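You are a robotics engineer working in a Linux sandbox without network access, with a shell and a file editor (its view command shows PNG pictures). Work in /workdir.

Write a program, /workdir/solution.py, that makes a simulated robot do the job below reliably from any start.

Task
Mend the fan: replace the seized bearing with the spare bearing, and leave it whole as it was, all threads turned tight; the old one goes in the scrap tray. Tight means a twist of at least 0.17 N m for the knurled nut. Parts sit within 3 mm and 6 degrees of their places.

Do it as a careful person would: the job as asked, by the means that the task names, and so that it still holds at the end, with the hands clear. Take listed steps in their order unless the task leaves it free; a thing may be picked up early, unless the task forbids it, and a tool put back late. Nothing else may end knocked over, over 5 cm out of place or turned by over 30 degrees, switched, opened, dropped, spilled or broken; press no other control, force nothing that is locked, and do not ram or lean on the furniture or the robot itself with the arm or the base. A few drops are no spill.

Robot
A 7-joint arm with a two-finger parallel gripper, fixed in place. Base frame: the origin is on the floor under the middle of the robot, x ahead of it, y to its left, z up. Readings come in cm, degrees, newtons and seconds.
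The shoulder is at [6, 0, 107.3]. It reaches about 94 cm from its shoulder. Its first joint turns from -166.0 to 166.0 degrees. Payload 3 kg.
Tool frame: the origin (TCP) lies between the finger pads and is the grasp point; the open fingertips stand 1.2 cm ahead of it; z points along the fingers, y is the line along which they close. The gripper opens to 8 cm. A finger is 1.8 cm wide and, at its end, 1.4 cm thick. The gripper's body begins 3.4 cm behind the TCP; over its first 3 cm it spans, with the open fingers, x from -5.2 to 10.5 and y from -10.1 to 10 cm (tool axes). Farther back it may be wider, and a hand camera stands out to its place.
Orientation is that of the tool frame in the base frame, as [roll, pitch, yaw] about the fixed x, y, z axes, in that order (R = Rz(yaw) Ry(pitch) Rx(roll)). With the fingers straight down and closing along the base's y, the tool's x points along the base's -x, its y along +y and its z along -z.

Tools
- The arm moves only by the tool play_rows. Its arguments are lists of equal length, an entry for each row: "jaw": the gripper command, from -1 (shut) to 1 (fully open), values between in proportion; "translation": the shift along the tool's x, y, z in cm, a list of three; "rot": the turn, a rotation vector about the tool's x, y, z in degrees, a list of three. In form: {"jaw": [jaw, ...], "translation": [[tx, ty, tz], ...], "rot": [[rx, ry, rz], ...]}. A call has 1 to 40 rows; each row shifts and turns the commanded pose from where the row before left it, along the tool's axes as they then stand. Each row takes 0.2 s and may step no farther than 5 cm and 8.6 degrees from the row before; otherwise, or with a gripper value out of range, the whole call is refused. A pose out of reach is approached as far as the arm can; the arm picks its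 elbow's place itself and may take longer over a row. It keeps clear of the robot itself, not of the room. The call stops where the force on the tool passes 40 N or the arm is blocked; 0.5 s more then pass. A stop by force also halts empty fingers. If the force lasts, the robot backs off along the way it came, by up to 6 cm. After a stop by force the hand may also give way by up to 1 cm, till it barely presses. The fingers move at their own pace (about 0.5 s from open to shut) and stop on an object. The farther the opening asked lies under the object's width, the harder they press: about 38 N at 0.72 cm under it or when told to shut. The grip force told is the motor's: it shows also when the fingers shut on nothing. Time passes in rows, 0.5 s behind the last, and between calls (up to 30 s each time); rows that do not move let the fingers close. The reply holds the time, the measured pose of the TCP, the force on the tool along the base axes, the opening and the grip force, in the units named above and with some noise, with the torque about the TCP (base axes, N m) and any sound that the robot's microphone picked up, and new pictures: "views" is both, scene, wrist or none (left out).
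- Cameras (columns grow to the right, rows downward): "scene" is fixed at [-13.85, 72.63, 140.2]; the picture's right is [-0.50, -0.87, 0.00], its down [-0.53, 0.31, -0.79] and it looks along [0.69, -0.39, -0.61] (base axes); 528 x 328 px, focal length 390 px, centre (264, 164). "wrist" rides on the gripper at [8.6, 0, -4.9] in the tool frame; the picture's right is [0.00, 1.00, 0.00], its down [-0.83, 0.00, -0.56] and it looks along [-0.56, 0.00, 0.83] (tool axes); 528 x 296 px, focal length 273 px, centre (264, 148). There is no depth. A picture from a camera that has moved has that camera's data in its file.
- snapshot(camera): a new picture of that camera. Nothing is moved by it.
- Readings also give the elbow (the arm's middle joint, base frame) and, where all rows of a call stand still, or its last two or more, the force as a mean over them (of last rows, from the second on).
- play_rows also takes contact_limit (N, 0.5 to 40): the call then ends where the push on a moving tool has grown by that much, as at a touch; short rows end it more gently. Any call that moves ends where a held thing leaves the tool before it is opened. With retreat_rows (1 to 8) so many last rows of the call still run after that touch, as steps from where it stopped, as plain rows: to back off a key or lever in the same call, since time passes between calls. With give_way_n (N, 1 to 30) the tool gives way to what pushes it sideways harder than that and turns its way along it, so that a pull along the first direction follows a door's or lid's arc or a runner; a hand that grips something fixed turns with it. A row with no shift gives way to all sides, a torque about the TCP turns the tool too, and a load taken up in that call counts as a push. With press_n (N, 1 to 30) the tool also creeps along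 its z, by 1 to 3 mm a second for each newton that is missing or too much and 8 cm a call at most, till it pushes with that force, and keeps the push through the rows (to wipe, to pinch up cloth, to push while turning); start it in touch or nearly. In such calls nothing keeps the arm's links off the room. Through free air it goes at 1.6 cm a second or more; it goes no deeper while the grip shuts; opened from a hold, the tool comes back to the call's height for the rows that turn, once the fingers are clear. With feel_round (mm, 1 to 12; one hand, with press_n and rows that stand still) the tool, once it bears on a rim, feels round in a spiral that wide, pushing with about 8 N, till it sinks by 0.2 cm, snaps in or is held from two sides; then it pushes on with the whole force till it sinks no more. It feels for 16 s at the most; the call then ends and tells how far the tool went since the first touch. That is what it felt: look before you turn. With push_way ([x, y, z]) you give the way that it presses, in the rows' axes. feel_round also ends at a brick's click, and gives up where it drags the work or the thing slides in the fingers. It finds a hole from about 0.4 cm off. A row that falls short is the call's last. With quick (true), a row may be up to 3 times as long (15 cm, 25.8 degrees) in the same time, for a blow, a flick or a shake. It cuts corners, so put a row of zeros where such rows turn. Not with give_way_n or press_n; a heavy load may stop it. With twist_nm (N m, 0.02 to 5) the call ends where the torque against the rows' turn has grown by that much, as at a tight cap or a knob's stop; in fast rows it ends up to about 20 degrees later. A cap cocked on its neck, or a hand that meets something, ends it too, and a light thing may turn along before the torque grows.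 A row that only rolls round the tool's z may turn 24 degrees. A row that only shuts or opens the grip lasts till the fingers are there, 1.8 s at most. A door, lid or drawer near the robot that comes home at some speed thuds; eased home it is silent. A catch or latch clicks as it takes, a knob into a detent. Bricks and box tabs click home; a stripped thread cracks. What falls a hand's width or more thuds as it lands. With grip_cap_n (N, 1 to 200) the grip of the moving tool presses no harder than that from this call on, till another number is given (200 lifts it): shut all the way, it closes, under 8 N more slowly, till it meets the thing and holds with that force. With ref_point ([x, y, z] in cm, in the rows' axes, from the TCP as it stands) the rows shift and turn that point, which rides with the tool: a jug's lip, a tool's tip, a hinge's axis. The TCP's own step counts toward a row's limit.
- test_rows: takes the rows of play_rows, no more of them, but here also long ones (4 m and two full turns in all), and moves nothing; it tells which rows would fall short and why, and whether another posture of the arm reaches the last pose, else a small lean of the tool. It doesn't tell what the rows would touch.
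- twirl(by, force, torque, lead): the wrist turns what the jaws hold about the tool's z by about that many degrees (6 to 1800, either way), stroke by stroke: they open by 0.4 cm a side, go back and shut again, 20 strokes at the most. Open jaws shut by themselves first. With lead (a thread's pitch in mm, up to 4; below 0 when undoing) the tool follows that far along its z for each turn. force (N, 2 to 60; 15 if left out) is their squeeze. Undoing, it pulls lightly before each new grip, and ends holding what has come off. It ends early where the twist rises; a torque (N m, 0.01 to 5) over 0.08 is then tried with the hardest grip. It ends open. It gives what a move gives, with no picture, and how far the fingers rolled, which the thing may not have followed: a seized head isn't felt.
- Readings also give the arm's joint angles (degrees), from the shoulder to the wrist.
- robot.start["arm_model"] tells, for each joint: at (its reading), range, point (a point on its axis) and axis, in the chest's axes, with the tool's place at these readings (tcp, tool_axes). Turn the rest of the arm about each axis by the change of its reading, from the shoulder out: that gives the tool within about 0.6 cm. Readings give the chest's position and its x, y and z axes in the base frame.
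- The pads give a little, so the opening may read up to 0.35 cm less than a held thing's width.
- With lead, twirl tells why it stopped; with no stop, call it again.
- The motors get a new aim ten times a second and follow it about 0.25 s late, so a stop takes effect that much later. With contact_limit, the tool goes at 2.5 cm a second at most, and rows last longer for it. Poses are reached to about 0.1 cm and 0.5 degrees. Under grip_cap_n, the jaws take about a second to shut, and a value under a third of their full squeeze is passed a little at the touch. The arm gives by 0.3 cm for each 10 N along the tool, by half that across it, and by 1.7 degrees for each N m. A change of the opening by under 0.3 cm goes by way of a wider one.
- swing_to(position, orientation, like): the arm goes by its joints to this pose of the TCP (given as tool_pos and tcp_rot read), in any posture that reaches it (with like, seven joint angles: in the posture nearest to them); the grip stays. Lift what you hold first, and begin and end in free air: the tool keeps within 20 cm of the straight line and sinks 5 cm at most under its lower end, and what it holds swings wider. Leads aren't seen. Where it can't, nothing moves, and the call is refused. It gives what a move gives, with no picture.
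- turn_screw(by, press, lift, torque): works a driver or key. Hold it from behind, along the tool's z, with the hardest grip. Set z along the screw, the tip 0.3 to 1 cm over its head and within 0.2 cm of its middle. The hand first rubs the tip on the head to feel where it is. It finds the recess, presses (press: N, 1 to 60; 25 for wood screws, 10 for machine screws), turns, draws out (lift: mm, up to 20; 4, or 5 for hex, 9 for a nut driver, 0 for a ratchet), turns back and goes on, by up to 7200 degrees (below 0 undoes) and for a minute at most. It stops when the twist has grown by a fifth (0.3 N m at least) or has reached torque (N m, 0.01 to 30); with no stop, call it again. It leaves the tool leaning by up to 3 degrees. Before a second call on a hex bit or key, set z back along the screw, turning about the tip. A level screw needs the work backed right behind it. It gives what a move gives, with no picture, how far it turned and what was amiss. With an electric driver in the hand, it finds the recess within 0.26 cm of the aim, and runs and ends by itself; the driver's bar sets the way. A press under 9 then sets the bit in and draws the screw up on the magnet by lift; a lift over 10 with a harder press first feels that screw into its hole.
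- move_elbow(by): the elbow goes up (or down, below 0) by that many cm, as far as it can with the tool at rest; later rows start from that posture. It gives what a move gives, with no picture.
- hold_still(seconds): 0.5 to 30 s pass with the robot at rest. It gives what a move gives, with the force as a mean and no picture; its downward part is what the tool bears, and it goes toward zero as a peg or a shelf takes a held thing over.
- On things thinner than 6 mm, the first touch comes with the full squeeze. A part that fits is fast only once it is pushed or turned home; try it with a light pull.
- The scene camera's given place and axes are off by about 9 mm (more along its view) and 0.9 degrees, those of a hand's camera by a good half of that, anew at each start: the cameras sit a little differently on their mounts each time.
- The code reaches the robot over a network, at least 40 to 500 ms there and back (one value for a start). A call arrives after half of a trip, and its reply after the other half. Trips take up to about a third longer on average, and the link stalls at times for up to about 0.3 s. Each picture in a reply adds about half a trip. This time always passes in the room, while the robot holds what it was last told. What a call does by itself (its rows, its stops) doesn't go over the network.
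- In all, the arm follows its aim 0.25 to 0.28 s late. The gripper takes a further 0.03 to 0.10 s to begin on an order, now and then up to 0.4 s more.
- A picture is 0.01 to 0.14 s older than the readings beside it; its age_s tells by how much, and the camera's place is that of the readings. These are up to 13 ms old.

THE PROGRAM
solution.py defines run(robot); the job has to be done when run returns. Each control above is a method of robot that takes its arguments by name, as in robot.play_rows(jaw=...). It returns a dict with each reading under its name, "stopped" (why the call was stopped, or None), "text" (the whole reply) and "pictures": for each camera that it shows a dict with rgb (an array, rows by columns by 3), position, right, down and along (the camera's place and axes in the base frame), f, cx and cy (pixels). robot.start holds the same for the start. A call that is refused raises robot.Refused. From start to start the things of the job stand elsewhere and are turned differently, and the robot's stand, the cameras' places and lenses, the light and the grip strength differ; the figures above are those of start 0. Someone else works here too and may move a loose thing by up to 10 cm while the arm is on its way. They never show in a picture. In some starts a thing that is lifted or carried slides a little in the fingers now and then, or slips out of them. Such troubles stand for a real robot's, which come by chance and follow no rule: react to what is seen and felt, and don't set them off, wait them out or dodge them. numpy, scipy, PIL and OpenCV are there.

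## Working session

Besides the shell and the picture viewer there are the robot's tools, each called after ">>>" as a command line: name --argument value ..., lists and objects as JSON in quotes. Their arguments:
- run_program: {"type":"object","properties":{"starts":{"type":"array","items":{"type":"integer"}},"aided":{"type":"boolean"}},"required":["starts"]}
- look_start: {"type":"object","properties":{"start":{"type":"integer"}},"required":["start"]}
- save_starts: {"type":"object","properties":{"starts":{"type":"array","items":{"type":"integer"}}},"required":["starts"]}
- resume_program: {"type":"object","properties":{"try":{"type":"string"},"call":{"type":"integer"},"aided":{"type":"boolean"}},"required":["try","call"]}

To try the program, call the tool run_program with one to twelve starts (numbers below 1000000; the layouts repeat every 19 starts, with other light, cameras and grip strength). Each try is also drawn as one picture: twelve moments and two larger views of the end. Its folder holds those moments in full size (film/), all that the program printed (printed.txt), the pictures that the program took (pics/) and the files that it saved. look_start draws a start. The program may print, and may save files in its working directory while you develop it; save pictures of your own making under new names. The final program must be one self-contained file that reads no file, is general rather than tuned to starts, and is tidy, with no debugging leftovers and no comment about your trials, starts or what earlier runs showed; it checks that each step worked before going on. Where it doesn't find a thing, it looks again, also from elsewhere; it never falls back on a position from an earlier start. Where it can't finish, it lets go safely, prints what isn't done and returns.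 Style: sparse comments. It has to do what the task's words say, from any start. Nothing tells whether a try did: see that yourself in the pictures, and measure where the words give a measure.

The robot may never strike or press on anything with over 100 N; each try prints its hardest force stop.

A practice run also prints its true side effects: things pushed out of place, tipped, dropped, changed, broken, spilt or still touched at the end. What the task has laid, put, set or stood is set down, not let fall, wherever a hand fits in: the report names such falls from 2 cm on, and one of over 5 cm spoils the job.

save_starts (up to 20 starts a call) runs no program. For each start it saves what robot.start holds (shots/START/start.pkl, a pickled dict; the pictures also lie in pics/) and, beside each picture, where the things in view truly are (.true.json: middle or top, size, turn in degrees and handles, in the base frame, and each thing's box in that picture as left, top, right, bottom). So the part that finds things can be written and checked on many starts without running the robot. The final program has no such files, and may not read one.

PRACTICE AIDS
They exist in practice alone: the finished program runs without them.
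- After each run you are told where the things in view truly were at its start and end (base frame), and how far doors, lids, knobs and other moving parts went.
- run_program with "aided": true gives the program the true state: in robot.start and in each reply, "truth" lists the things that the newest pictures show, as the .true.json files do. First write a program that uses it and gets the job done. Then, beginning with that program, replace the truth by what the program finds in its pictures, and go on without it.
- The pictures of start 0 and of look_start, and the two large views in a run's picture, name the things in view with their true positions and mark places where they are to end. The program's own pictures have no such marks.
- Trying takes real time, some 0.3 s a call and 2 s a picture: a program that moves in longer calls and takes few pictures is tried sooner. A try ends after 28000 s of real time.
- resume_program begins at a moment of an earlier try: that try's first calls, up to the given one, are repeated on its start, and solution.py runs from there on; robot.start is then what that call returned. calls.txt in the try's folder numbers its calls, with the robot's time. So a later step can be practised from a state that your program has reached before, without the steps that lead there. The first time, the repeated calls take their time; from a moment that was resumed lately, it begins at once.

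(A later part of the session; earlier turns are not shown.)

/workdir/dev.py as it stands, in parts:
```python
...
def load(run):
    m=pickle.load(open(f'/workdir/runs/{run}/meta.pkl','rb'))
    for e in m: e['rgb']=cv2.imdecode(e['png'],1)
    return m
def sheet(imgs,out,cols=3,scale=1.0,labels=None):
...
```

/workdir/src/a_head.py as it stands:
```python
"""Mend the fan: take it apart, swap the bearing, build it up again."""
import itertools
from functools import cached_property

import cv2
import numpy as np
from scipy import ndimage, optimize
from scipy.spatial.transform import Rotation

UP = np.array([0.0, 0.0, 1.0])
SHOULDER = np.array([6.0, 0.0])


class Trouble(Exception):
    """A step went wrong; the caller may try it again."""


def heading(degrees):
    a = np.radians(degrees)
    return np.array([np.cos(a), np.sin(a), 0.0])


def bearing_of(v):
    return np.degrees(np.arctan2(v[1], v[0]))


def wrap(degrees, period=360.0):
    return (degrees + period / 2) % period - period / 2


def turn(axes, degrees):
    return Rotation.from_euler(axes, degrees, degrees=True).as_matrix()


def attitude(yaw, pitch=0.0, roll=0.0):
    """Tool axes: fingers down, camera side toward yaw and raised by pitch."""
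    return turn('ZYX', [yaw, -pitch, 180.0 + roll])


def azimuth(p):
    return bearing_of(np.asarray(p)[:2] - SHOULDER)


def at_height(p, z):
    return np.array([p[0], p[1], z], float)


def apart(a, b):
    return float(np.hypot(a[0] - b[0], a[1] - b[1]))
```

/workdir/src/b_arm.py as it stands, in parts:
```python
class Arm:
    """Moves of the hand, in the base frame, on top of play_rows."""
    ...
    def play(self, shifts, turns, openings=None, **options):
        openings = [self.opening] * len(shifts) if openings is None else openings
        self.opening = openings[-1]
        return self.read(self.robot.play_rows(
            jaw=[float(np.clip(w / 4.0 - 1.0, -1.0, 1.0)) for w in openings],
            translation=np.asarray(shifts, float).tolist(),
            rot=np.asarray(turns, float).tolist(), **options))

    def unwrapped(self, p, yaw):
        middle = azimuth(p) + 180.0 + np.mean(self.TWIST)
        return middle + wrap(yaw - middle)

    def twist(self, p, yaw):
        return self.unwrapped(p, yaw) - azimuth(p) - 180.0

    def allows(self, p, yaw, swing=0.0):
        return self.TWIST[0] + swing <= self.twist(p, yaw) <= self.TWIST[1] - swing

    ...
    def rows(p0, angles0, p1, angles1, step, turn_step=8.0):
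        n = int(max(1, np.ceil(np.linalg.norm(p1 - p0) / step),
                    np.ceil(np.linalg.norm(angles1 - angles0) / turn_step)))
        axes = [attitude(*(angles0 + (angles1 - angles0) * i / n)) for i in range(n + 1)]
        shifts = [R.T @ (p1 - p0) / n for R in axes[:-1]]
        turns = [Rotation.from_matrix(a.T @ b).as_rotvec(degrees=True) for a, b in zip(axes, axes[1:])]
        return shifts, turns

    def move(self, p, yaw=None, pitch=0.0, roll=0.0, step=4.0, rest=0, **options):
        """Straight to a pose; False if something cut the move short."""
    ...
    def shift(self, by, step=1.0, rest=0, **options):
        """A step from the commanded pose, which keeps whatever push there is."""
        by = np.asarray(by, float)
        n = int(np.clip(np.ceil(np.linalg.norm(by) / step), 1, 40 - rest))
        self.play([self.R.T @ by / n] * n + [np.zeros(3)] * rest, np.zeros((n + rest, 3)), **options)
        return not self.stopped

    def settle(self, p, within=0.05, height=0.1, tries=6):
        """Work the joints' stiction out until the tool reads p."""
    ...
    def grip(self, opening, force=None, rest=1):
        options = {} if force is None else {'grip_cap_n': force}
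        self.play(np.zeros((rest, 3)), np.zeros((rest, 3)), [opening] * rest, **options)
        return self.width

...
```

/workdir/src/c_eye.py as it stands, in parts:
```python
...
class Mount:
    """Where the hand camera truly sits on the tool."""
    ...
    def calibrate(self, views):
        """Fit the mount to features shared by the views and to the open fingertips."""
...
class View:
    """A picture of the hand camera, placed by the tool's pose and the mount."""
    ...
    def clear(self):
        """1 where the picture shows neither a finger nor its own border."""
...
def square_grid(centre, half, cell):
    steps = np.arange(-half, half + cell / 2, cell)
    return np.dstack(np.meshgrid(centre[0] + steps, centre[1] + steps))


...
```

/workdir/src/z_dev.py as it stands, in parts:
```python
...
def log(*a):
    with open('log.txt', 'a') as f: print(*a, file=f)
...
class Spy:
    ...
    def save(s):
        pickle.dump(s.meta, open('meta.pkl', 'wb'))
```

```bash
cd /workdir && cat > src/e_bench.py <<'E'


class Part:
    """A loose part of the fan: its make, and what is known of its whereabouts."""

    # grip width, opening, TCP over its underside, underside over the table when built in, radius, height
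    MAKES = {'impeller': (3.68, 6.0, 3.4, 10.6, 7.6, 3.2),
             'shield': (3.74, 5.6, 3.15, 6.2, 6.4, 2.6),
             'nut': (2.18, 3.5, 1.8, 6.6, 1.2, 1.7),
             'old bearing': (2.9, 4.3, 1.35, 6.6, 1.5, 0.9),
             'spare bearing': (2.9, 4.6, 1.35, 6.6, 1.5, 0.9)}

    def __init__(self, kind, side=0):
        self.kind, self.side = kind, side
        self.width, self.opening, self.hang, self.seat, self.radius, self.height = self.MAKES[kind]
        self.place = 'fan'  # or 'hand', 'table', 'lost', 'loose', 'tray'
        self.p = None
        self.turn = 0.0
        self.home_turn = 0.0  # from the line of the studs
        self.in_hand = None  # middle of the underside in the tool frame


class Bench:
    """The table and what stands on it, for keeping the hand clear."""

    STUD, SHAFT_TOP = 5.3, 12.6

    def __init__(self, parts):
        self.parts = parts
        self.table = self.motor = self.tray = self.board = None
        self.motor_turn = self.tray_turn = 0.0
        self.edges = []

    def seat_of(self, part):
        return at_height(self.motor, self.table + part.seat) + part.side * self.STUD * heading(self.motor_turn)

    def posts(self, but=None):
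        """Obstacles as upright cylinders: middle, radius, height."""
        posts = [(self.motor, 9.4, 1.2), (self.motor, 4.6, 6.3), (self.motor, 0.5, self.SHAFT_TOP)]
        posts += [(self.motor + side * self.STUD * heading(self.motor_turn), 1.3, 8.6) for side in (-1, 1)]
        if self.tray is not None:
            posts += [(self.tray + s * 2.0 * heading(self.tray_turn + 90), 6.8, 2.5) for s in (-1, 1)]
        for part in self.parts:
            if part is not but and part.place == 'table':
                posts.append((part.p, part.radius, part.height))
            elif part is not but and part.place == 'fan':
                posts.append((self.seat_of(part), part.radius, part.seat + part.height))
        return posts

    def room(self, p, yaw, pitch=0.0, opening=4.0, but=None):
        """The least gap between the hand and anything on the table."""
        points = hand_points(opening) @ attitude(yaw, pitch).T + p
        gaps = [np.maximum(np.hypot(*(points[:, :2] - middle[:2]).T) - radius, points[:, 2] - self.table - height).min()
                for middle, radius, height in self.posts(but)]
        return min(gaps + [self.board.gap(points).min() if self.board else np.inf])

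    def on_table(self, xy, margin):
        inside = np.ones(np.shape(xy)[:-1], bool)
        for normal, offset in self.edges:
            inside &= np.asarray(xy)[..., :2] @ normal < offset - margin
        return inside

    def parking(self, part, shun=()):
        """Free places on the table for a part, the handiest first."""
        xy = square_grid(self.motor, 40.0, 1.5).reshape(-1, 2)
        reach = np.hypot(*(xy - SHOULDER).T)
        away = np.hypot(*(xy - self.motor[:2]).T)
        gap = np.min([np.hypot(*(xy - middle[:2]).T) - radius for middle, radius, _ in self.posts(part)]
                     + [np.hypot(*(xy - spot[:2]).T) - 6.0 for spot in shun], 0) - max(part.radius, 3.5)
        if self.board:
            gap = np.minimum(gap, self.board.gap(np.c_[xy, np.full(len(xy), self.table)]) - max(part.radius, 6.0))
        free = (gap > 1.0) & (away > 15.0) & (reach > 35.0) & (reach < 78.0) & self.on_table(xy, part.radius + 1.5)
        cost = (away + 4.0 * np.maximum(5.0 - gap, 0) + 0.5 * np.maximum(np.abs(reach - 56.0) - 12.0, 0)
                + 12.0 * ~self.on_table(xy, part.radius + 6.0) + 4.0 * ~self.on_table(xy, part.radius + 11.0))
        return [at_height(spot, self.table) for spot in xy[free][np.argsort(cost[free])]]


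def hand_points(opening):
    fingers = [(x, side * (opening / 2 + y), z) for x in (-0.9, 0.9) for side in (-1, 1)
               for y, z in ((0.0, 1.2), (1.4, 1.2), (2.2, -1.0), (3.4, -2.4))]
    body = [(x, y, z) for x in (-2.8, 0.0, 2.8) for y in np.linspace(-10.1, 10.1, 21) for z in (-3.4, -7.0)]
    camera = [(x, y, z) for x in (-5.2, 7.0, 8.7, 10.5) for y in np.linspace(-4.5, 4.5, 7) for z in (-4.0, -8.0)]
    wrist = [7.5 * heading(a) - z * UP for a in range(0, 360, 30) for z in (12.0, 18.0, 24.0, 30.0)]
    return np.array(fingers + body + camera + wrist)


class Board:
    """The leaflet: a board that leans back, with a prop behind it."""

    WIDTH, HEIGHT = 43.0, 27.0

    def __init__(self, points, table):
        self.foot, self.normal = points.mean(0), np.linalg.svd(points - points.mean(0), full_matrices=False)[2][2]
        self.normal = self.normal * np.sign(self.normal[2])
        self.along = heading(bearing_of(self.normal) + 90)
        self.rise = np.cross(self.normal, self.along)
        self.foot = self.foot - self.rise * (self.foot[2] - table) / self.rise[2]
        low, high = np.percentile((points - self.foot) @ self.along, (1, 99))
        self.span = (min(low, high - self.WIDTH) - 0.5, max(high, low + self.WIDTH) + 0.5)

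    @classmethod
    def among(cls, points, table):
        points = points[points[:, 2] > table + 1.0]
        best = np.zeros(len(points), bool)
        rng = np.random.default_rng(0)
        for _ in range(600 if len(points) > 20 else 0):
            a, b, c = points[rng.choice(len(points), 3, replace=False)]
            normal = np.cross(b - a, c - a)
            normal /= np.linalg.norm(normal) + 1e-9
            near = np.abs((points - a) @ normal) < 0.35
            if 0.35 < abs(normal[2]) < 0.8 and near.sum() > best.sum():
                best = near
        return cls(points[best], table) if best.sum() >= 20 else None

    def gap(self, points):
        d = points - self.foot
        side = d @ self.along
        return np.max([d @ self.normal, self.span[0] - side, side - self.span[1], d[:, 2] - self.HEIGHT], 0)

    def corners(self):
        top = self.rise * self.HEIGHT / self.rise[2]
        return np.array([self.foot + s * self.along + up for s in self.span
                         for up in (0.3 * self.normal, top, top * (1, 1, 0))])
E
cat > src/g_hands.py <<'E'


class Hands:
    """Ways of handling the parts: travel, grip, set down, thread on, turn."""

    TRAVEL = 18.5  # TCP over the table, clear of the fan
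    SQUEEZE = 30.0

    def __init__(self, robot):
        self.robot = robot
        self.arm = Arm(robot)
        self.impeller, self.shield = Part('impeller'), Part('shield')
        self.nuts = [Part('nut', 1), Part('nut', -1)]
        self.old, self.spare = Part('old bearing'), Part('spare bearing')
        self.spare.place = 'lost'
        self.bench = Bench([self.impeller, self.shield, *self.nuts, self.old, self.spare])

    @property
    def held(self):
        return next((part for part in self.bench.parts if part.place == 'hand'), None)

    def check_hold(self):
        part = self.held
        if part and self.arm.width < part.width - 0.6:
            part.place, part.p = 'lost', at_height(self.arm.p, self.bench.table)
            raise Trouble(f'the {part.kind} slipped out of the fingers')

    def go(self, p, yaw=None, pitch=0.0, **options):
        arrived = self.arm.move(p, yaw, pitch, **options)
        self.check_hold()
        if not arrived and (self.arm.stopped or np.linalg.norm(self.arm.p - p) > 1.0):
            raise Trouble(f'the arm did not get there ({self.arm.stopped or "out of reach"})')

    def rise(self, z, step=2.0):
        if self.arm.p[2] < z - 0.3:
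            self.go(at_height(self.arm.p, z), step=step)

    def travel(self, p, yaw, pitch=0.0, **options):
        """Up, across and down, keeping off the robot's own body."""
        arm = self.arm
        level = self.bench.table + self.TRAVEL
        if apart(arm.p, p) > 2.0 or abs(arm.unwrapped(p, yaw) - arm.angles[0]) + abs(pitch - arm.angles[1]) > 10.0:
            self.rise(level)
            middle = (arm.p + at_height(p, max(level, p[2]))) / 2
            if apart(middle, SHOULDER) < min(36.0, apart(p, SHOULDER) - 2.0):
                middle = at_height(SHOULDER, middle[2]) + 38.0 * heading(azimuth(middle))
                self.go(middle, (arm.angles[0] + arm.unwrapped(p, yaw)) / 2, step=3.0)
            if p[2] < level - 0.3:
                self.go(at_height(p, level), yaw, pitch, step=3.0)
        self.go(p, yaw, pitch, step=3.0 if p[2] >= level - 0.3 else 1.5, **options)

    def best_yaw(self, p, part, choices=None, pitch=0.0):
        """A yaw with room for the hand at p, and the least twist of the wrist."""
        arm = self.arm
        choices = azimuth(p) + 180.0 + np.arange(-90.0, 181.0, 10.0) if choices is None else choices
        rated = [(min(self.bench.room(p, yaw, pitch, part.opening, part), 3.0), -abs(arm.twist(p, yaw) - 10.0), yaw)
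                 for yaw in choices if arm.allows(p, yaw)]
        room, _, yaw = max(rated, key=lambda r: r[0] + r[1] / 150.0, default=(-1.0, 0.0, 0.0))
        return yaw, room

    def lower(self, z, beyond=0.6, limit=2.5):
        """Down to a touch that is due at the height z; False if there was none."""
        arm = self.arm
        touched = arm.p[2] > z + 0.9 and not arm.shift((z + 0.7 - arm.p[2]) * UP, step=0.4, contact_limit=4.0)
        touched = touched or not arm.shift((z - beyond - arm.p[2]) * UP, step=0.1, contact_limit=limit)
        self.check_hold()
        return touched

    def reach_for(self, p):
        """Down round a part with open fingers."""
        arm = self.arm
        arm.settle(at_height(p, arm.p[2]), within=0.08, height=0.5)
        for z, step in ((p[2] + 1.6, 0.5), (p[2], 0.2)):
            if arm.p[2] > z + 0.05 and not arm.shift((z - arm.p[2]) * UP, step=step, contact_limit=3.5):
                if arm.p[2] > p[2] + 0.25:
                    raise Trouble('the fingers met something on the way down')
                arm.shift(0.1 * UP)
                p = at_height(p, max(arm.p[2], p[2]))
        arm.settle(p, within=0.04, height=0.06)

    def close_on(self, part, force=SQUEEZE):
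        width = self.arm.grip(0.0, force, rest=3)
        if abs(width - part.width) > 0.25:
            self.arm.grip(min(8.0, max(part.opening, width + 1.0)), rest=2)
            raise Trouble(f'the fingers closed to {width:.1f} cm, not on the {part.kind}')

    def let_go(self, part, place):
        self.arm.grip(part.opening, rest=2)
        part.place = place

    def pulls(self, by=0.15):
        """Whether what the fingers hold stays fast under a light pull."""
        arm = self.arm
        arm.shift(np.zeros(3), rest=2)
        before, z = arm.force[2], arm.p[2]
        fast = False
        for lift in (1, 2, 3):
            arm.shift(by * UP, rest=3)
            fast = arm.force[2] < min(before, 0.0) - 2.0
            if fast or arm.p[2] > z + 1.4 * by + 0.05:
                break
        arm.shift(-lift * by * UP, step=by)
        return fast

    def thread_on(self, axis, part, rim, depth):
        """Lower the held part over a pin. rim: TCP height where it can bear on the pin's end; depth: where it is on."""
        arm = self.arm
        aim = at_height(axis - arm.R @ part.in_hand, rim + 0.45)
        offsets = [np.zeros(3)] + [r * heading(a + 90 * r / 0.2) for r, n in ((0.2, 6), (0.4, 12)) for a in np.arange(n) * 360 / n]
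        if arm.p[2] > rim + 1.2:
            arm.settle(at_height(aim, arm.p[2]), within=0.1, height=0.5)
            arm.shift((rim + 0.9 - arm.p[2]) * UP, step=0.4, contact_limit=4.0)
        for offset in offsets:
            arm.settle(aim + offset, within=0.035, height=0.15)
            self.check_hold()
            for _ in range(4):
                z = arm.p[2]
                if arm.shift((depth - 0.1 - z) * UP, step=0.08, contact_limit=2.5) or arm.p[2] < depth + 0.12:
                    return
                self.check_hold()
                arm.shift(np.zeros(3), rest=3)
                push = arm.force * (1, 1, 0)
                if arm.p[2] > rim - 0.06 and np.linalg.norm(push) < 0.5 * arm.force[2] + 0.5:
                    break
                arm.shift(0.06 * push / max(np.linalg.norm(push), 1.0))
            arm.shift((aim[2] - arm.p[2]) * UP, step=0.3)
        raise Trouble(f'the {part.kind} would not go on')

    def strokes(self, count, way, part, pace=22.5, climb=0.025, **options):
        """Quarter turns of a held nut (way 1 tightens), with a new grip before each; False at a twist stop."""
        arm = self.arm
        back, ahead = 4, int(round(90.0 / pace))
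        start = self.swing
        shifts, turns, openings = [], [], []
        for _ in range(count):
            again = -45.0 * way - start
            if abs(again) > 1.0:
                turns += [0.0] + [again / back] * back + [0.0, 0.0]
                openings += [part.opening] * (1 + back) + [0.0, 0.0]
                shifts += [0.0] * (back + 3)
            turns += [90.0 * way / ahead] * ahead
            openings += [0.0] * ahead
            shifts += [climb * way / ahead] * ahead
            start = 45.0 * way
        arm.play(np.outer(shifts, UP), np.outer(turns, UP), openings, **options)
        return not arm.stopped

    @property
    def swing(self):
        """How far the hand is rolled, in the tightening way, from the line of the studs."""
        return wrap(self.bench.motor_turn - self.arm.angles[0], 180.0)
E
cat > src/h_job.py <<'E'


class Job(Looks):
    """The steps of the repair; each may be called again after trouble."""

    def steps(self):
        first, second = self.nuts
        return [('find the fan, the spare bearing and the tray', self.survey),
                ('take off the impeller', lambda: self.take_off(self.impeller, self.pull_impeller)),
                ('take off the first nut', lambda: self.take_off(first, self.undo_nut)),
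                ('take off the second nut', lambda: self.take_off(second, self.undo_nut)),
                ('take off the end shield', lambda: self.take_off(self.shield, self.lift_shield)),
                ('put the seized bearing in the scrap tray', self.scrap_bearing),
                ('fit the spare bearing', self.fit_spare),
                ('fit the end shield', self.fit_shield),
                ('screw on the first nut', lambda: self.fit_nut(first)),
                ('screw on the second nut', lambda: self.fit_nut(second)),
                ('fit the impeller', self.fit_impeller),
                ('clear the hand', self.withdraw)]

    def take_off(self, part, free):
        if part.place == 'fan':
            free(part)
        if part.place == 'hand':
            self.park(part)
        if part.place == 'lost':
            self.search(part)

    def grip_on_fan(self, part, yaw, force=Hands.SQUEEZE):
        bench, arm = self.bench, self.arm
        arm.grip(part.opening)
        self.see_motor(yaw, part)
        self.reach_for(bench.seat_of(part) + part.hang * UP)
        self.close_on(part, force)

    def take(self, part, bottom):
        part.place, part.in_hand = 'hand', self.arm.R.T @ (bottom - self.arm.p)
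        part.turn -= self.arm.angles[0]

    def pull_off(self, part, clear):
        """Straight up till the part is off its seat and the shaft."""
        arm = self.arm
        start = arm.p[2]
        arm.shift(1.6 * UP, step=0.1, contact_limit=22.0)
        if arm.stopped and arm.p[2] < start + 0.8 and arm.width > part.width - 0.6:
            arm.shift((start - arm.p[2]) * UP, step=0.2)
            self.let_go(part, 'fan')
            raise Trouble(f'the {part.kind} would not come off')
        if arm.width < part.width - 0.6:
            part.place = 'fan'
            raise Trouble(f'the fingers slid off the {part.kind}')
        self.rise(self.bench.table + clear, step=0.6)

    def pull_impeller(self, part):
        bench = self.bench
        self.grip_on_fan(part, azimuth(bench.motor) + 180.0)
        self.take(part, bench.seat_of(part))
        self.pull_off(part, self.TRAVEL)

    def across_studs(self, part):
        bench = self.bench
        yaws = [bench.motor_turn + 90.0, bench.motor_turn - 90.0]
        return min(yaws, key=lambda yaw: abs(self.arm.twist(bench.motor, yaw) - 20.0))

    def lift_shield(self, part):
        self.grip_on_fan(part, self.across_studs(part))
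        part.turn = self.bench.motor_turn
        self.take(part, self.bench.seat_of(part))
        self.pull_off(part, self.TRAVEL)

    def along_studs(self, part):
        p, line = self.bench.seat_of(part), self.bench.motor_turn
        return min((line, line + 180.0), key=lambda yaw: abs(self.arm.twist(p, yaw) - np.mean(Arm.TWIST)))

    def undo_nut(self, part):
        arm, bench = self.arm, self.bench
        self.grip_on_fan(part, self.along_studs(part) - 45.0, force=42.0)
        self.take(part, bench.seat_of(part))
        part.place = 'fan'
        self.strokes(1, -1, part, pace=9.0)
        for stroke in range(2, 45):
            if stroke <= 19 and stroke % 3 == 2:
                self.strokes(3, -1, part, grip_cap_n=25.0)
            elif stroke > 19:
                self.strokes(1, -1, part, climb=0.025 * (stroke <= 26))
            if arm.stopped or abs(arm.width - part.width) > 0.3:
                raise Trouble('lost the grip on the nut')
            if stroke > 19 and not self.pulls():
                part.place = 'hand'
                return self.pull_off(part, self.TRAVEL - 2.0)
        raise Trouble('the nut does not come off')

    def park(self, part):
        arm, bench = self.arm, self.bench
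        shun = []
        for _ in range(3):
            for spot in bench.parking(part, shun):
                p = spot + part.hang * UP
                yaw, room = self.best_yaw(p, part, self.parking_yaws(part))
                if room > 2.0:
                    break
            else:
                break
            self.travel(p + 4.0 * UP, yaw)
            if self.lower(p[2]) and arm.p[2] < p[2] + 1.2:
                part.p = at_height(arm.p + arm.R @ part.in_hand, bench.table)
                part.turn += arm.angles[0]
                self.let_go(part, 'table')
                self.go(arm.p + 7.0 * UP, step=1.5)
                return
            shun.append(spot)
            self.rise(bench.table + self.TRAVEL)
        raise Trouble(f'found no place to set the {part.kind} down')

    def parking_yaws(self, part):
        return None

    def pick_up(self, part, choices=None):
        """From the table; choices gives the yaws to pick from once the part has been seen."""
        arm, bench = self.arm, self.bench
        if part.place == 'hand':
            return
        arm.grip(part.opening)
        for _ in range(5):
            if part.place == 'lost':
                self.search(part)
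            yaw, room = self.best_yaw(part.p + part.hang * UP, part, choices and choices())
            if room < 0.2:
                yaw, room = self.best_yaw(part.p + part.hang * UP, part)
            if self.see_part(part, yaw):
                break
        else:
            raise Trouble(f'the {part.kind} is not to be found')
        self.reach_for(part.p + part.hang * UP)
        self.close_on(part)
        self.take(part, part.p)
        self.see_gripped(part)
        self.go(arm.p + 3.0 * UP, step=0.6)

    def leaning_grip(self, lift):
        """Fingers round the bearing on its seat, leaning so that the hand's body passes the shaft."""
        arm, bench = self.arm, self.bench
        pitch = 42.0
        arm.grip(self.old.opening)
        self.see_motor(self.across_studs(None))
        middle = bench.seat_of(self.old) + (0.45 + lift) * UP
        options = []
        for yaw in bench.motor_turn + np.array([s + d for s in (90.0, -90.0) for d in (0, -15, 15, -30, 30, -45, 45)]):
            p = middle - attitude(yaw, pitch) @ (-0.4, 0.0, 0.8)
            wrist = p - 22.0 * attitude(yaw, pitch)[:, 2]
            hand = hand_points(4.3) @ attitude(yaw, pitch).T + p
            room = min(bench.board.gap(hand).min(), 4.0) if bench.board else 4.0
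            strain = max(abs(apart(wrist, SHOULDER) - 52.0) - 10.0, 0.0)
            if arm.allows(p, yaw) and room > 1.0:
                options.append((abs(wrap(yaw - bench.motor_turn - 90.0, 180.0)) / 15.0 - room + strain / 2.0, yaw, p))
        for _, yaw, p in sorted(options, key=lambda option: option[0]):
            if arm.could([(p + 11.0 * UP, yaw, pitch), (p, yaw, pitch)]):
                self.travel(p + 11.0 * UP, yaw, pitch)
                self.go(p + 6.5 * UP, yaw, pitch, step=1.5)
                return self.reach_for(p)
        raise Trouble('the hand cannot lean in to the bearing')

    def scrap_bearing(self):
        arm, bench, old = self.arm, self.bench, self.old
        if old.place == 'fan':
            self.leaning_grip(0.0)
            self.close_on(old, 40.0)
            self.take(old, bench.seat_of(old))
            self.pull_off(old, self.TRAVEL)
        self.pick_up(old)
        yaw = self.see_tray()
        floor = at_height(bench.tray, bench.table + 0.4)
        self.travel(floor + 5.0 * UP, yaw)
        if not self.lower(floor[2] + 2.1, beyond=1.2) or arm.p[2] > floor[2] + 3.0:
            raise Trouble('the bearing did not reach the bottom of the tray')
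        self.let_go(old, 'tray')
        self.go(arm.p + 7.0 * UP, step=1.5)
        self.see_scrapped()

    def bring(self, part, yaw, pin_top):
        """With the held part to just over its pin; returns the TCP height at which they would touch."""
        arm, bench = self.arm, self.bench
        self.travel(at_height(bench.seat_of(part), bench.table + self.TRAVEL), yaw)
        self.see_before_fitting(part)
        return bench.table + pin_top - (-UP @ (-arm.R @ part.in_hand))

    def fit_spare(self):
        arm, bench, spare = self.arm, self.bench, self.spare
        if spare.place != 'loose':
            self.pick_up(spare)
            rim = self.bring(spare, self.across_studs(spare), Bench.SHAFT_TOP)
            self.thread_on(bench.motor, spare, rim, rim - 1.0)
            if not arm.shift((bench.table + 9.4 - arm.p[2]) * UP, step=0.25, contact_limit=6.0, give_way_n=2.0):
                self.check_hold()
            self.let_go(spare, 'loose')
            self.rise(bench.table + self.TRAVEL)
        self.leaning_grip(0.2)
        self.close_on(spare, 40.0)
        self.press(16.0)
        fast = self.pulls()
        self.let_go(spare, 'fan' if fast else 'loose')
        self.rise(bench.table + self.TRAVEL, step=1.0)
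        if not fast:
            raise Trouble('the spare bearing is not fast on its seat')

    def press(self, force):
        """Push down in small steps till the force is there, then ease off."""
        arm = self.arm
        for _ in range(30):
            arm.shift(-np.clip((force - arm.force[2]) / 60.0, 0.06, 0.2) * UP, rest=3)
            if arm.force[2] > force:
                break
        for _ in range(8):
            if arm.force[2] < 1.5:
                break
            arm.shift(min(arm.force[2] / 35.0, 0.3) * UP, rest=3)

    def fit_shield(self):
        arm, bench, shield = self.arm, self.bench, self.shield
        self.pick_up(shield, lambda: [shield.turn + 90.0, shield.turn - 90.0])
        yaws = [bench.motor_turn - shield.turn, bench.motor_turn - shield.turn + 180.0]
        yaw = next(yaw for yaw in yaws if arm.allows(bench.motor, yaw))
        rim = self.bring(shield, yaw, Bench.SHAFT_TOP)
        seated = bench.table + shield.seat + shield.hang
        arm.settle(at_height(bench.motor - arm.R @ shield.in_hand, rim + 0.6), within=0.04, height=0.3)
        for _ in range(6):
            if arm.p[2] < seated + 0.1:
                break
            arm.shift((seated - 0.1 - arm.p[2]) * UP, step=0.2, contact_limit=3.0, give_way_n=1.5)
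            self.check_hold()
        else:
            raise Trouble('the end shield would not go down')
        self.let_go(shield, 'fan')
        self.rise(bench.table + self.TRAVEL, step=1.0)

    def fit_nut(self, nut):
        arm, bench = self.arm, self.bench
        self.pick_up(nut)
        rim = self.bring(nut, self.along_studs(nut) + 45.0, 8.4)
        self.thread_on(bench.seat_of(nut), nut, rim, rim - 0.9)
        self.strokes(1, 1, nut, pace=15.0, climb=0.3)
        if not self.pulls():
            raise Trouble('the nut has not taken the thread')
        nut.place = 'loose'
        for _ in range(12):
            if not self.strokes(3, 1, nut, twist_nm=0.12, grip_cap_n=42.0):
                break
        for _ in range(4):
            self.strokes(1, 1, nut, pace=7.5, climb=0.0)
        tight = not self.strokes(1, 1, nut, pace=4.5, climb=0.0, twist_nm=0.2)
        self.let_go(nut, 'fan' if tight else 'loose')
        self.rise(bench.table + self.TRAVEL, step=1.0)

    def fit_impeller(self):
        arm, bench, part = self.arm, self.bench, self.impeller
        self.pick_up(part, lambda: azimuth(bench.motor) + 180.0 + part.turn - part.home_turn + np.arange(-60.0, 121.0, 10.0))
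        rim = self.bring(part, part.home_turn - part.turn, Bench.SHAFT_TOP)
        self.thread_on(bench.motor, part, rim, rim - 1.0)
        self.lower(rim - 2.0)
        self.press(18.0)
        fast = self.pulls()
        self.let_go(part, 'fan' if fast else 'loose')
        self.rise(bench.table + self.TRAVEL, step=1.0)

    def withdraw(self):
        self.arm.grip(8.0)
        self.rise(self.bench.table + 30.0)
E
cat >> src/b_arm.py <<'E'

    def could(self, poses):
        """Whether the arm can pass through these (position, yaw, pitch) in turn."""
        shifts, turns = [], []
        p, angles = self.p, self.angles
        for goal, yaw, pitch in poses:
            aim = np.array([self.unwrapped(goal, yaw), pitch, 0.0])
            more = self.rows(p, angles, goal, aim, 4.0, 12.0)
            shifts, turns, p, angles = shifts + more[0], turns + more[1], goal, aim
        reply = self.robot.test_rows(jaw=[self.opening / 4.0 - 1.0] * len(shifts),
                                     translation=np.array(shifts).tolist(), rot=np.array(turns).tolist())
        return 'short' not in reply['text']
E
cat > src/f_looks_dev.txt <<'E'
class Looks(Hands):
    def __init__(self, robot):
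        super().__init__(robot); self.mount=Mount()
    def T(self,name,near=None):
        ts=[t for t in self.robot.last_truth if t['name']==name and 'centre' in t]
        if near is not None: ts.sort(key=lambda t:apart(t['centre'],near))
        return ts[0] if ts else None
    NAMES={'impeller':'fan impeller','shield':'end shield','nut':'knurled nut','old bearing':'seized bearing','spare bearing':'spare bearing'}
    def look(self,p,yaw,pitch=0.0,tag='',direct=False):
        self.robot.tag=tag
        (self.go if direct else self.travel)(p,yaw,pitch,rest=1,views='wrist')
        return View(self.arm.reply,self.mount)
    def snap(self,tag):
        self.robot.tag=tag; self.arm.shift(np.zeros(3),views='wrist')
    def survey(self):
        arm,b=self.arm,self.bench
        V=[View(self.robot.start,self.mount)]
        top=at_height(arm.p,120); az=azimuth(top); t0=arm.twist(top,180)
        V.append(self.look(top,180,tag='pan',direct=True))
        for t in sorted((-80,-40,0,40,80),reverse=t0>0): V.append(self.look(top,az+180+t,tag='pan',direct=True))
        tr=self.robot.truth; b.table=74.0
        b.motor=np.array(tr['fan impeller']['centre']); az=azimuth(b.motor)
        hub=at_height(SHOULDER,118)+np.clip(apart(b.motor,SHOULDER)-10,38,52)*heading(az)
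        for t in sorted((-80,-40,0,40,80),reverse=t0<=0): V.append(self.look(hub,az+180+t,tag='over'))
        for t in sorted((-70,0,70),reverse=t0>0): V.append(self.look(at_height(b.motor,103)+4*heading(az+180+t),az+180+t,tag='fan'))
        P=self.mount.calibrate(V); b.board=Board.among(P,74.0)
        b.motor_turn=tr['end shield']['yaw']; b.tray=np.array(tr['scrap tray']['centre']); b.tray_turn=tr['scrap tray']['yaw']
        self.spare.p=at_height(tr['spare bearing']['centre'],74); self.spare.place='table'
        n=heading(b.tray_turn-90)[:2]; b.edges=[(n,n@b.tray[:2]+{0:0}.get(1,24))]
        n=heading(b.tray_turn+180)[:2]; b.edges.append((n,n@b.tray[:2]+7))
        log('board',b.board.foot,b.board.normal,b.board.span,tr['fan leaflet'],self.mount.x)
    def upd(self):
        b=self.bench; t=self.T('exhaust fan motor')
        if t:
            b.motor_turn=t['yaw']; b.motor=np.array(t['centre'])-1.78*heading(t['yaw']+90)
            on=[self.T(self.NAMES[p.kind]) for p in (self.impeller,self.shield,self.old,self.spare) if p.place in('fan','loose')]
            b.motor=np.mean([b.motor]+[o['centre'] for o in on if o],0)
    def see_motor(self,yaw,part=None):
        b=self.bench
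        if part is None or part.kind!='impeller':
            other=yaw+(70 if self.arm.twist(b.motor,yaw)<40 else -70)
            self.look(at_height(b.motor,b.table+19.5),other,tag='motor'); self.upd()
        if part is not None and part.kind=='nut': self.look(at_height(b.seat_of(part),b.table+15.5),yaw,tag='nut on')
        elif part is self.impeller:
            self.look(at_height(b.motor,b.table+22),yaw,tag='hub'); part.turn=part.home_turn=self.T('fan impeller')['yaw']
        else: self.look(at_height(b.motor,b.table+18.5),yaw,tag='motor')
        self.upd()
    def search(self,part):
        p=part.p; az=azimuth(p)
        for t in (0,60):
            self.look(at_height(p,self.bench.table+30)+6*heading(az+180+t),az+180+t,tag='search '+part.kind)
            t=self.T(self.NAMES[part.kind],p)
            if t:
                log('FOUND',t)
                if t['foot_top_z'][0]<74.2 and t['tilt']<10: part.p=at_height(t['centre'],74); part.turn=t['yaw']; part.place='table'; return
        raise Trouble('not found')
    def see_part(self,part,yaw):
        self.look(part.p+(part.hang+7+(part.radius>5)*3)*UP,yaw,tag='table '+part.kind)
        t=self.T(self.NAMES[part.kind],part.p)
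        if not t or apart(t['centre'],part.p)>11: part.place='lost'; return False
        d=apart(t['centre'],part.p); 
        if d>.3 or abs(wrap(t['yaw']-part.turn))>3: log('MOVED',part.kind,d,t,part.turn)
        part.p=at_height(t['centre'],74); part.turn=t['yaw']
        return d<1
    def see_gripped(self,part): self.snap('gripped '+part.kind)
    def see_before_fitting(self,part):
        self.snap('before '+part.kind); self.upd(); t=self.T(self.NAMES[part.kind],self.arm.p)
        if t:
            h=self.arm.R.T@(at_height(t['centre'],t['foot_top_z'][0])-self.arm.p); log('INHAND',part.kind,h-part.in_hand,t['tilt'])
            if np.linalg.norm(h-part.in_hand)>.15: part.in_hand=h
    def see_tray(self):
        b=self.bench; yaw=min((b.tray_turn,b.tray_turn+180),key=lambda y:abs(self.arm.twist(b.tray,y)-10))
        self.look(at_height(b.tray,b.table+18.5),yaw,tag='tray'); t=self.T('scrap tray'); b.tray=np.array(t['centre']); return yaw
    def see_scrapped(self): self.snap('scrapped')
E
cat > exp.py <<'E'
def run(robot):
    import traceback
    robot=Spy(robot); job=Job(robot)
    try:
        for name,step in job.steps():
            for attempt in range(3):
                log('==',name)
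                try: step(); break
                except Trouble as t:
                    log('TROUBLE',t); print('T:',name,t,robot.n)
                    if not job.held: job.arm.grip(max(job.arm.width,3.6)+.5)
                    job.rise(job.bench.table+18.5)
            else: return
        job.snap('end')
    except Exception: print(traceback.format_exc()[-700:])
    finally: robot.save()
E
cat > mk.sh <<'E'
cat src/a_head.py src/b_arm.py src/c_eye.py src/e_bench.py src/g_hands.py src/f_looks_dev.txt src/h_job.py src/z_dev.py exp.py > solution.py; python3 -m pyflakes solution.py 2>/dev/null; python3 -c "import solution"
E
sh mk.sh; python3 -c "
import pickle,glob
m=pickle.load(open('runs/021_start19/meta.pkl','rb')); print({t['name'] for e in m for t in e['reply']['truth']})"; grep -ho "[a-z]* bearing" runs/01[01]_start0/log.txt | sort | uniq -c
```

```text
{'knurled nut', 'end shield', 'fan impeller', 'spare bearing', 'tray', 'exhaust fan motor', 'scrap tray', 'fan leaflet'}
      3 seized bearing
      3 spare bearing
```

>>> run_program --starts '[1]' --aided true

```text
start 1: the program ran to its end; ended at 1172 s after 423 calls; force stops 0; side effects: none; picture: runs/022_start1/film.png
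truly, at the start (base frame, cm): exhaust fan motor middle [28.0, 51.4, 80.3], turned -79.0 degrees; end shield middle [26.2, 51.1, 81.5], turned -79.0 degrees; spare bearing middle [48.8, 38.1, 74.4], turned 22.0 degrees; knurled nut middle [25.2, 56.3, 81.4], turned -79.0 degrees; knurled nut middle [27.2, 45.9, 81.4], turned -79.0 degrees; fan impeller middle [26.2, 51.1, 86.2], turned -79.0 degrees; tray top [0.0, 56.0, 74.4], turned 0.0 degrees; scrap tray middle [0.0, 56.0, 75.2], turned 0.0 degrees; fan leaflet middle [32.1, 74.4, 87.3], turned 6.0 degrees
truly, at the end (base frame, cm): exhaust fan motor middle [27.8, 51.3, 80.3], turned -79.0 degrees; end shield middle [26.1, 51.0, 81.5], turned -79.0 degrees; knurled nut middle [25.1, 56.2, 81.4], turned -81.0 degrees; knurled nut middle [27.0, 45.8, 81.5], turned 26.0 degrees; fan impeller middle [26.1, 51.0, 86.2], turned -79.0 degrees; seized bearing middle [-0.6, 56.0, 74.8], turned -95.0 degrees; tray top [0.0, 56.0, 74.4], turned 0.0 degrees; fan leaflet middle [32.1, 74.4, 87.3], turned 6.0 degrees; scrap tray middle [0.0, 56.0, 75.2], turned 0.0 degrees
T: fit the spare bearing the spare bearing is not fast on its seat 237
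T: screw on the second nut the fingers closed to 0.1 cm, not on the nut 339
```

```bash
cd /workdir && cat > lg.py <<'E'
import sys,re,glob
d=sorted(glob.glob(f'/workdir/runs/{sys.argv[1]}*' if '_' not in sys.argv[1] else f'/workdir/runs/{sys.argv[1]}'))[-1]
a,b=(int(sys.argv[2]),int(sys.argv[3])) if len(sys.argv)>3 else (0,-1)
n=0
for l in open(d+'/log.txt'):
    l=l.rstrip(); m=re.match(r'(\d+) ',l)
    if m: n=int(m.group(1))
    if b<0:
        if not m: print(n,l[:170])
        elif 'heard' in l or 'out of reach' in l or 'left the' in l: print(n,'  ',' '.join(re.findall(r'heard: [^|]*|out of reach.{0,90}|stopped[^|]*',l))[:140])
        continue
    if not a<=n<=b: continue
    if m:
        l=re.sub(r't: [\d.]+ \| ','',l)
        if 'r' not in sys.argv[4:]: l=re.sub(r'\| r: [^|]*','',l)
        if 'm' not in sys.argv[4:]: l=re.sub(r'\| M: [^|]*','',l)
        l=re.sub(r'\| stops so far[^|]*','',l); l=re.sub(r"'views': 'wrist'",'',l)
        for x,y in (("'contact_limit': ",'c'),("'grip_cap_n': ",'cap'),("'give_way_n': ",'gw'),("'twist_nm': ",'tw'),(' | ',' '),(', ',' '),('stopped in row','row'),(': ',''),(' (the readings are from after the stop)','')): l=l.replace(x,y)
    print(l[:170])
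E
python3 lg.py 022; python3 lg.py 022 205 250
```

```text
0 == find the fan, the spare bearing and the tray
14 board [27.34 63.89 74.  ] [ 0.09 -0.86  0.5 ] (np.float64(-23.325134319525), np.float64(28.88448937621645)) {'name': 'fan leaflet', 'centre': [32.1, 74.4, 87.3], 'size': 
14 == take off the impeller
22    heard: pop
29 == take off the first nut
92 == take off the second nut
146 == take off the end shield
161 == put the seized bearing in the scrap tray
178    heard: pop
186 == fit the spare bearing
190 MOVED spare bearing 0.0 {'name': 'spare bearing', 'centre': [48.8, 38.1, 74.4], 'size': [3.0, 3.0, 0.9], 'yaw': 22.0, 'tilt': 0, 'foot_top_z': [74.0, 74.9]} 0.0
201 INHAND spare bearing [ 0.03 -0.01  0.04] 0
224    heard: snap
234    heard: pop
235    heard: snap
237 TROUBLE the spare bearing is not fast on its seat
238 == fit the spare bearing
262 == fit the end shield
279 INHAND shield [0.01 0.18 0.01] 0
288 == screw on the first nut
291 MOVED nut 0.06020110834360105 {'name': 'knurled nut', 'centre': [10.3, 42.6, 74.8], 'size': [2.3, 2.3, 1.7], 'yaw': -62.0, 'tilt': 0, 'foot_top_z': [74.0, 75.7]} 17.69999
302 INHAND nut [-0.02 -0.07  0.07] 0
331 == screw on the second nut
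334 MOVED nut 0.09791927595245563 {'name': 'knurled nut', 'centre': [40.2, 39.6, 74.8], 'size': [2.3, 2.3, 1.7], 'yaw': -122.0, 'tilt': 0, 'foot_top_z': [74.0, 75.7]} 33.2999
339 TROUBLE the fingers closed to 0.1 cm, not on the nut
341 == screw on the second nut
343 MOVED nut 10.000499987500627 {'name': 'knurled nut', 'centre': [33.7, 32.0, 74.8], 'size': [2.3, 2.3, 1.7], 'yaw': -118.0, 'tilt': 0, 'foot_top_z': [74.0, 75.7]} -122.0
355 INHAND nut [-0.05 -0.02 -0.02] 0
381 == fit the impeller
398 INHAND impeller [ 0.   -0.    0.08] 0
404    heard: snap  stopped in row 11: TOUCH
420 == clear the hand
205 1  p[26.2 51.04 88.51] f[0.6 -0.1 0.0] w2.92 g25.0
206 21 {c2.5} p[26.22 51.06 86.72] f[-0.9 0.6 0.2] w2.92 g25.1
207 14 {c6.0 gw2.0} p[26.23 51.03 83.38] f[-0.2 0.1 0.4] w2.92 g25.8
208 2  p[26.23 51.03 83.39] F[-0.21 -0.13 -0.34] w4.62 g0.1
209 5  p[26.33 51.02 92.49] f[-0.2 -0.4 1.4] w4.62 g0.1
210 1  p[26.31 51.04 92.46] F[0.01 -0.09 0.01] w4.31 g0.1
211 11 {} p[26.24 51.0 93.53] f[-0.2 0.3 -0.6] w4.31 g0.1 #29
212 11 {} p[26.3 51.11 92.52] f[-0.1 0.1 -0.8] w4.31 g0.0 #30
213 test every row is in reach
214 25  p[26.07 51.01 93.04] f[0.1 -0.4 0.8] w4.31 g0.1
215 3  p[25.98 51.11 88.62] f[0.0 0.7 -0.3] w4.31 g0.1
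216 1  p[26.06 51.01 88.59] f[-0.5 0.6 0.0] w4.31 g0.1
217 10 {c3.5} p[25.92 50.98 83.74] f[-0.5 0.8 -0.3] w4.31 g0.1
218 9 {c3.5} p[26.02 50.99 82.07] f[-0.8 -0.1 0.1] w4.31 g0.2
219 1  p[26.02 50.99 82.09] f[-0.3 0.4 -0.5] w4.31 g0.0
220 1  p[25.97 51.11 82.2] f[-0.4 0.0 -0.2] w4.31 g0.0
221 1  p[26.13 51.04 82.07] f[0.3 -0.2 0.0] w4.31 g0.0
222 1  p[26.03 51.0 82.1] f[0.2 -0.6 -0.3] w4.31 g0.0
223 3 {cap40.0} p[26.04 51.0 82.1] F[0.0 0.25 -0.03] w2.89 g43.3
224 4  p[26.01 51.02 81.97] F[-0.72 -0.17 2.77] w2.89 g43.2 heardsnap
225 4  p[26.01 51.02 81.97] F[-1.91 -2.54 6.34] w2.89 g43.2
226 4  p[26.01 51.02 81.97] F[-0.45 -2.58 11.39] w2.89 g42.7
227 4  p[26.0 51.02 81.97] F[-0.27 -3.34 13.73] w2.89 g43.6
228 4  p[26.0 51.02 81.97] F[-0.26 -3.21 13.83] w2.89 g43.0
229 4  p[26.0 51.02 81.96] F[0.03 -4.04 16.42] w2.89 g43.1
230 4  p[26.01 51.02 81.96] F[-0.31 -2.01 10.44] w2.89 g42.8
231 4  p[26.01 51.02 81.96] F[-0.12 0.21 0.77] w2.89 g42.6
232 3  p[26.01 51.02 81.96] F[-0.19 0.05 -0.25] w2.89 g42.8
233 4  p[26.01 51.02 81.96] F[-0.77 0.11 -0.19] w2.89 g42.8
234 4  p[26.01 51.03 82.24] F[-0.19 -0.06 -0.05] w2.89 g43.0 heardpop
235 2  p[25.99 51.01 81.95] f[-1.1 -1.0 -0.3] w2.89 g42.8 heardsnap
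236 2  p[25.99 51.01 81.96] F[0.02 0.02 -0.08] w4.59 g0.0
237 11  p[26.01 50.98 92.53] f[-0.1 -0.1 0.2] w4.59 g0.1
TROUBLE the spare bearing is not fast on its seat
238 1  p[26.01 50.99 92.52] F[-0.12 -0.24 -0.03] w5.09 g0.1
== fit the spare bearing
239 1  p[26.01 50.99 92.52] F[-0.27 0.0 0.28] w4.29 g0.0
240 17 {} p[26.35 51.03 93.49] f[0.5 -0.2 0.2] w4.29 g0.1 #31
241 11 {} p[26.28 51.11 92.53] f[-0.4 -0.6 -0.3] w4.29 g0.0 #32
242 test every row is in reach
243 25  p[26.02 51.06 92.98] f[0.4 -0.7 0.0] w4.29 g0.1
244 3  p[25.95 50.98 88.54] f[0.3 0.1 0.0] w4.29 g0.1
245 10 {c3.5} p[26.01 51.06 83.87] f[-0.1 -0.1 0.2] w4.29 g0.0
246 9 {c3.5} p[26.02 51.04 82.08] f[-0.5 -0.1 -0.6] w4.29 g0.2
247 3 {cap40.0} p[26.0 51.04 82.09] F[0.04 0.1 -0.18] w2.89 g42.8
248 4  p[26.0 51.04 82.09] F[-0.35 -1.37 5.36] w2.89 g42.6
249 4  p[26.0 51.04 82.09] F[-0.13 -2.98 10.85] w2.89 g43.0
250 4  p[26.0 51.04 82.09] F[-0.24 -3.57 12.94] w2.89 g42.9
```

```bash
cd /workdir && python3 lg.py 022 355 380 r m | sed 's/r\[[-0-9.]* [-0-9.]* /y[/' | cut -c1-150; python3 lg.py 022 398 420 | cut -c1-110; python3 -c "
from dev import *
m=load('022_start1'); print(len(m))
e=m[15:]
sheet([x['rgb'] for x in e],'v/a.png',5,0.62,[str(i+15)+' '+x['tag'] for i,x in enumerate(e)])"
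```

```text
355 1 {} p[25.27 56.26 92.41] y[-33.9] F[-0.21 0.29 -0.33] M[0.03 0.0 0.03] w2.23 g27.9 #43
INHAND nut [-0.05 -0.02 -0.02] 0
356 1  p[25.36 56.28 92.39] y[-33.9] f[-0.2 -0.9 -0.6] M[-0.02 0.01 0.0] w2.23 g28.8
357 19 {c4.0} p[25.37 56.23 85.15] y[-33.9] f[0.2 0.4 -0.4] M[0.02 0.02 0.01] w2.23 g27.7
358 1  p[25.38 56.23 84.85] y[-33.9] f[-0.1 0.8 0.5] M[0.0 0.01 0.01] w2.23 g28.1
359 1  p[25.38 56.23 84.68] y[-33.9] f[-0.1 -0.3 -1.1] M[-0.02 0.02 0.0] w2.23 g27.5
360 19 {c2.5} p[25.38 56.2 83.1] y[-33.9] f[0.2 -0.3 -0.1] M[0.0 0.01 -0.01] w2.23 g27.6
361 13  p[25.29 56.18 83.24] y[-125.2] f[-2.3 -4.7 9.8] M[-0.06 0.08 -0.06] w2.22 g27.3
362 3  p[25.29 56.18 83.24] y[-125.2] F[-3.32 -4.7 9.5] M[-0.02 0.01 0.0] w2.19 g27.6
363 4  p[25.29 56.18 83.24] y[-125.2] F[-3.2 -0.69 4.83] M[0.03 0.06 0.01] w2.19 g27.3
364 4  p[25.29 56.18 83.24] y[-125.2] F[-2.08 -1.84 1.67] M[0.03 -0.03 0.01] w2.19 g27.3
365 4  p[25.29 56.18 83.24] y[-124.9] F[-0.34 0.66 -2.19] M[0.0 -0.01 -0.03] w2.19 g27.1
366 3  p[25.29 56.18 83.24] y[-124.9] f[-3.2 -1.2 7.3] M[-0.06 -0.02 -0.02] w2.19 g27.5
367 33 {tw0.12 cap42.0} p[25.24 56.11 82.74] y[-125.5] f[-2.2 -2.3 -0.3] M[0.05 0.03 -0.04] w2.21 g43.2
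368 33 {tw0.12 cap42.0} p[25.23 56.16 82.61] y[-124.9] f[-2.4 -2.8 0.0] M[0.0 0.08 0.0] w2.21 g43.2
369 33 {tw0.12 cap42.0} p[25.17 56.14 82.51] y[-125.2] f[-4.6 -3.1 0.4] M[0.05 0.05 -0.03] w2.19 g43.3
370 33 {tw0.12 cap42.0} p[25.15 56.16 82.49] y[-124.6] f[-4.2 -0.7 1.9] M[-0.03 0.11 0.01] w2.17 g42.9
371 33 {tw0.12 cap42.0} p[25.13 56.14 82.26] y[-125.2] f[-5.2 -0.8 -0.1] M[-0.02 0.0 -0.03] w2.17 g43.5
372 33 {tw0.12 cap42.0} p[25.1 56.16 82.11] y[-124.9] f[-6.6 -4.7 2.7] M[0.03 -0.05 0.0] w2.17 g43.2
373 33 {tw0.12 cap42.0} p[25.07 56.16 82.02] y[-124.9] f[-4.7 -3.7 1.3] M[-0.09 -0.08 -0.02] w2.22 g43.2
374 33 {tw0.12 cap42.0} p[25.1 56.16 82.0] y[-121.6] f[-0.5 0.4 -0.3] M[-0.01 -0.02 -0.06] w2.22 g43.0 row 33the torque grew by the amount asked; the 
375 19  p[25.02 56.15 82.01] y[-124.7] f[-3.0 2.0 -0.6] M[0.04 -0.07 0.12] w2.22 g42.8
376 19  p[25.03 56.16 82.0] y[-125.1] f[-0.3 0.8 -0.1] M[-0.06 -0.07 0.17] w2.21 g42.7
377 19  p[25.07 56.2 81.99] y[-124.7] f[-2.8 2.2 0.3] M[0.0 -0.01 0.2] w2.21 g43.2
378 19  p[25.07 56.2 81.99] y[-124.8] f[-1.6 1.4 1.9] M[-0.05 -0.01 0.13] w2.21 g43.1
379 27 {tw0.2} p[25.06 56.18 81.99] y[-124.9] f[0.3 0.3 0.0] M[0.0 -0.03 0.31] w2.21 g43.2
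380 2  p[25.11 56.1 82.03] y[-125.6] F[0.18 0.45 0.53] M[-0.01 -0.07 0.0] w3.51 g0.0
398 1 {} p[26.38 51.02 92.6] F[0.23 -0.11 -0.91] w3.7 g25.6 #46
INHAND impeller [ 0.   -0.    0.08] 0
399 1  p[26.16 51.03 92.56] f[0.0 -0.5 -0.8] w3.7 g25.4
400 1  p[26.09 50.94 92.67] f[0.0 0.1 -1.4] w3.7 g25.3
401 5 {c4.0} p[26.09 51.01 90.73] f[0.3 -0.4 0.3] w3.7 g25.9
402 1  p[26.05 50.97 90.45] f[-0.2 -0.1 -1.2] w3.7 g25.2
403 21 {c2.5} p[26.06 51.0 88.81] f[0.6 0.0 -0.7] w3.7 g25.6
404 15 {c2.5} p[26.08 51.0 87.93] f[-0.1 2.2 -1.7] w3.7 g25.7 heardsnap row 11TOUCH
405 4  p[26.08 51.0 87.93] F[-0.72 -0.21 2.32] w3.7 g25.8
406 4  p[26.08 51.0 87.93] F[-1.44 -1.59 6.92] w3.7 g25.5
407 4  p[26.08 51.0 87.93] F[0.25 -1.6 10.4] w3.7 g26.1
408 4  p[26.08 51.0 87.93] F[-0.11 -2.45 12.61] w3.7 g25.0
409 4  p[26.08 51.0 87.93] F[-0.61 -3.28 14.96] w3.7 g25.3
410 4  p[26.08 51.0 87.93] F[-2.78 -5.74 17.52] w3.7 g25.6
411 4  p[26.08 51.0 87.93] F[-3.44 -6.75 19.79] w3.7 g25.8
412 4  p[26.08 51.0 87.93] F[-2.42 -4.09 13.2] w3.7 g25.3
413 4  p[26.08 51.0 87.94] F[-1.52 -1.95 6.63] w3.7 g25.8
414 4  p[26.08 51.0 87.94] F[-1.03 0.01 2.61] w3.7 g25.2
415 4  p[26.08 51.0 87.94] F[1.85 2.38 0.22] w3.7 g24.6
416 3  p[26.08 51.0 87.94] F[1.85 2.54 -0.18] w3.7 g25.5
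417 4  p[26.08 51.0 87.94] F[2.42 4.0 -4.29] w3.7 g25.5
418 1  p[26.08 51.0 87.94] f[1.9 3.2 -1.9] w3.7 g25.5
419 2  p[26.08 51.0 87.94] F[-0.09 0.21 0.27] w5.96 g0.0
420 5  p[26.04 51.01 92.54] f[0.0 -0.9 -0.5] w5.96 g0.0
== clear the hand
48
```

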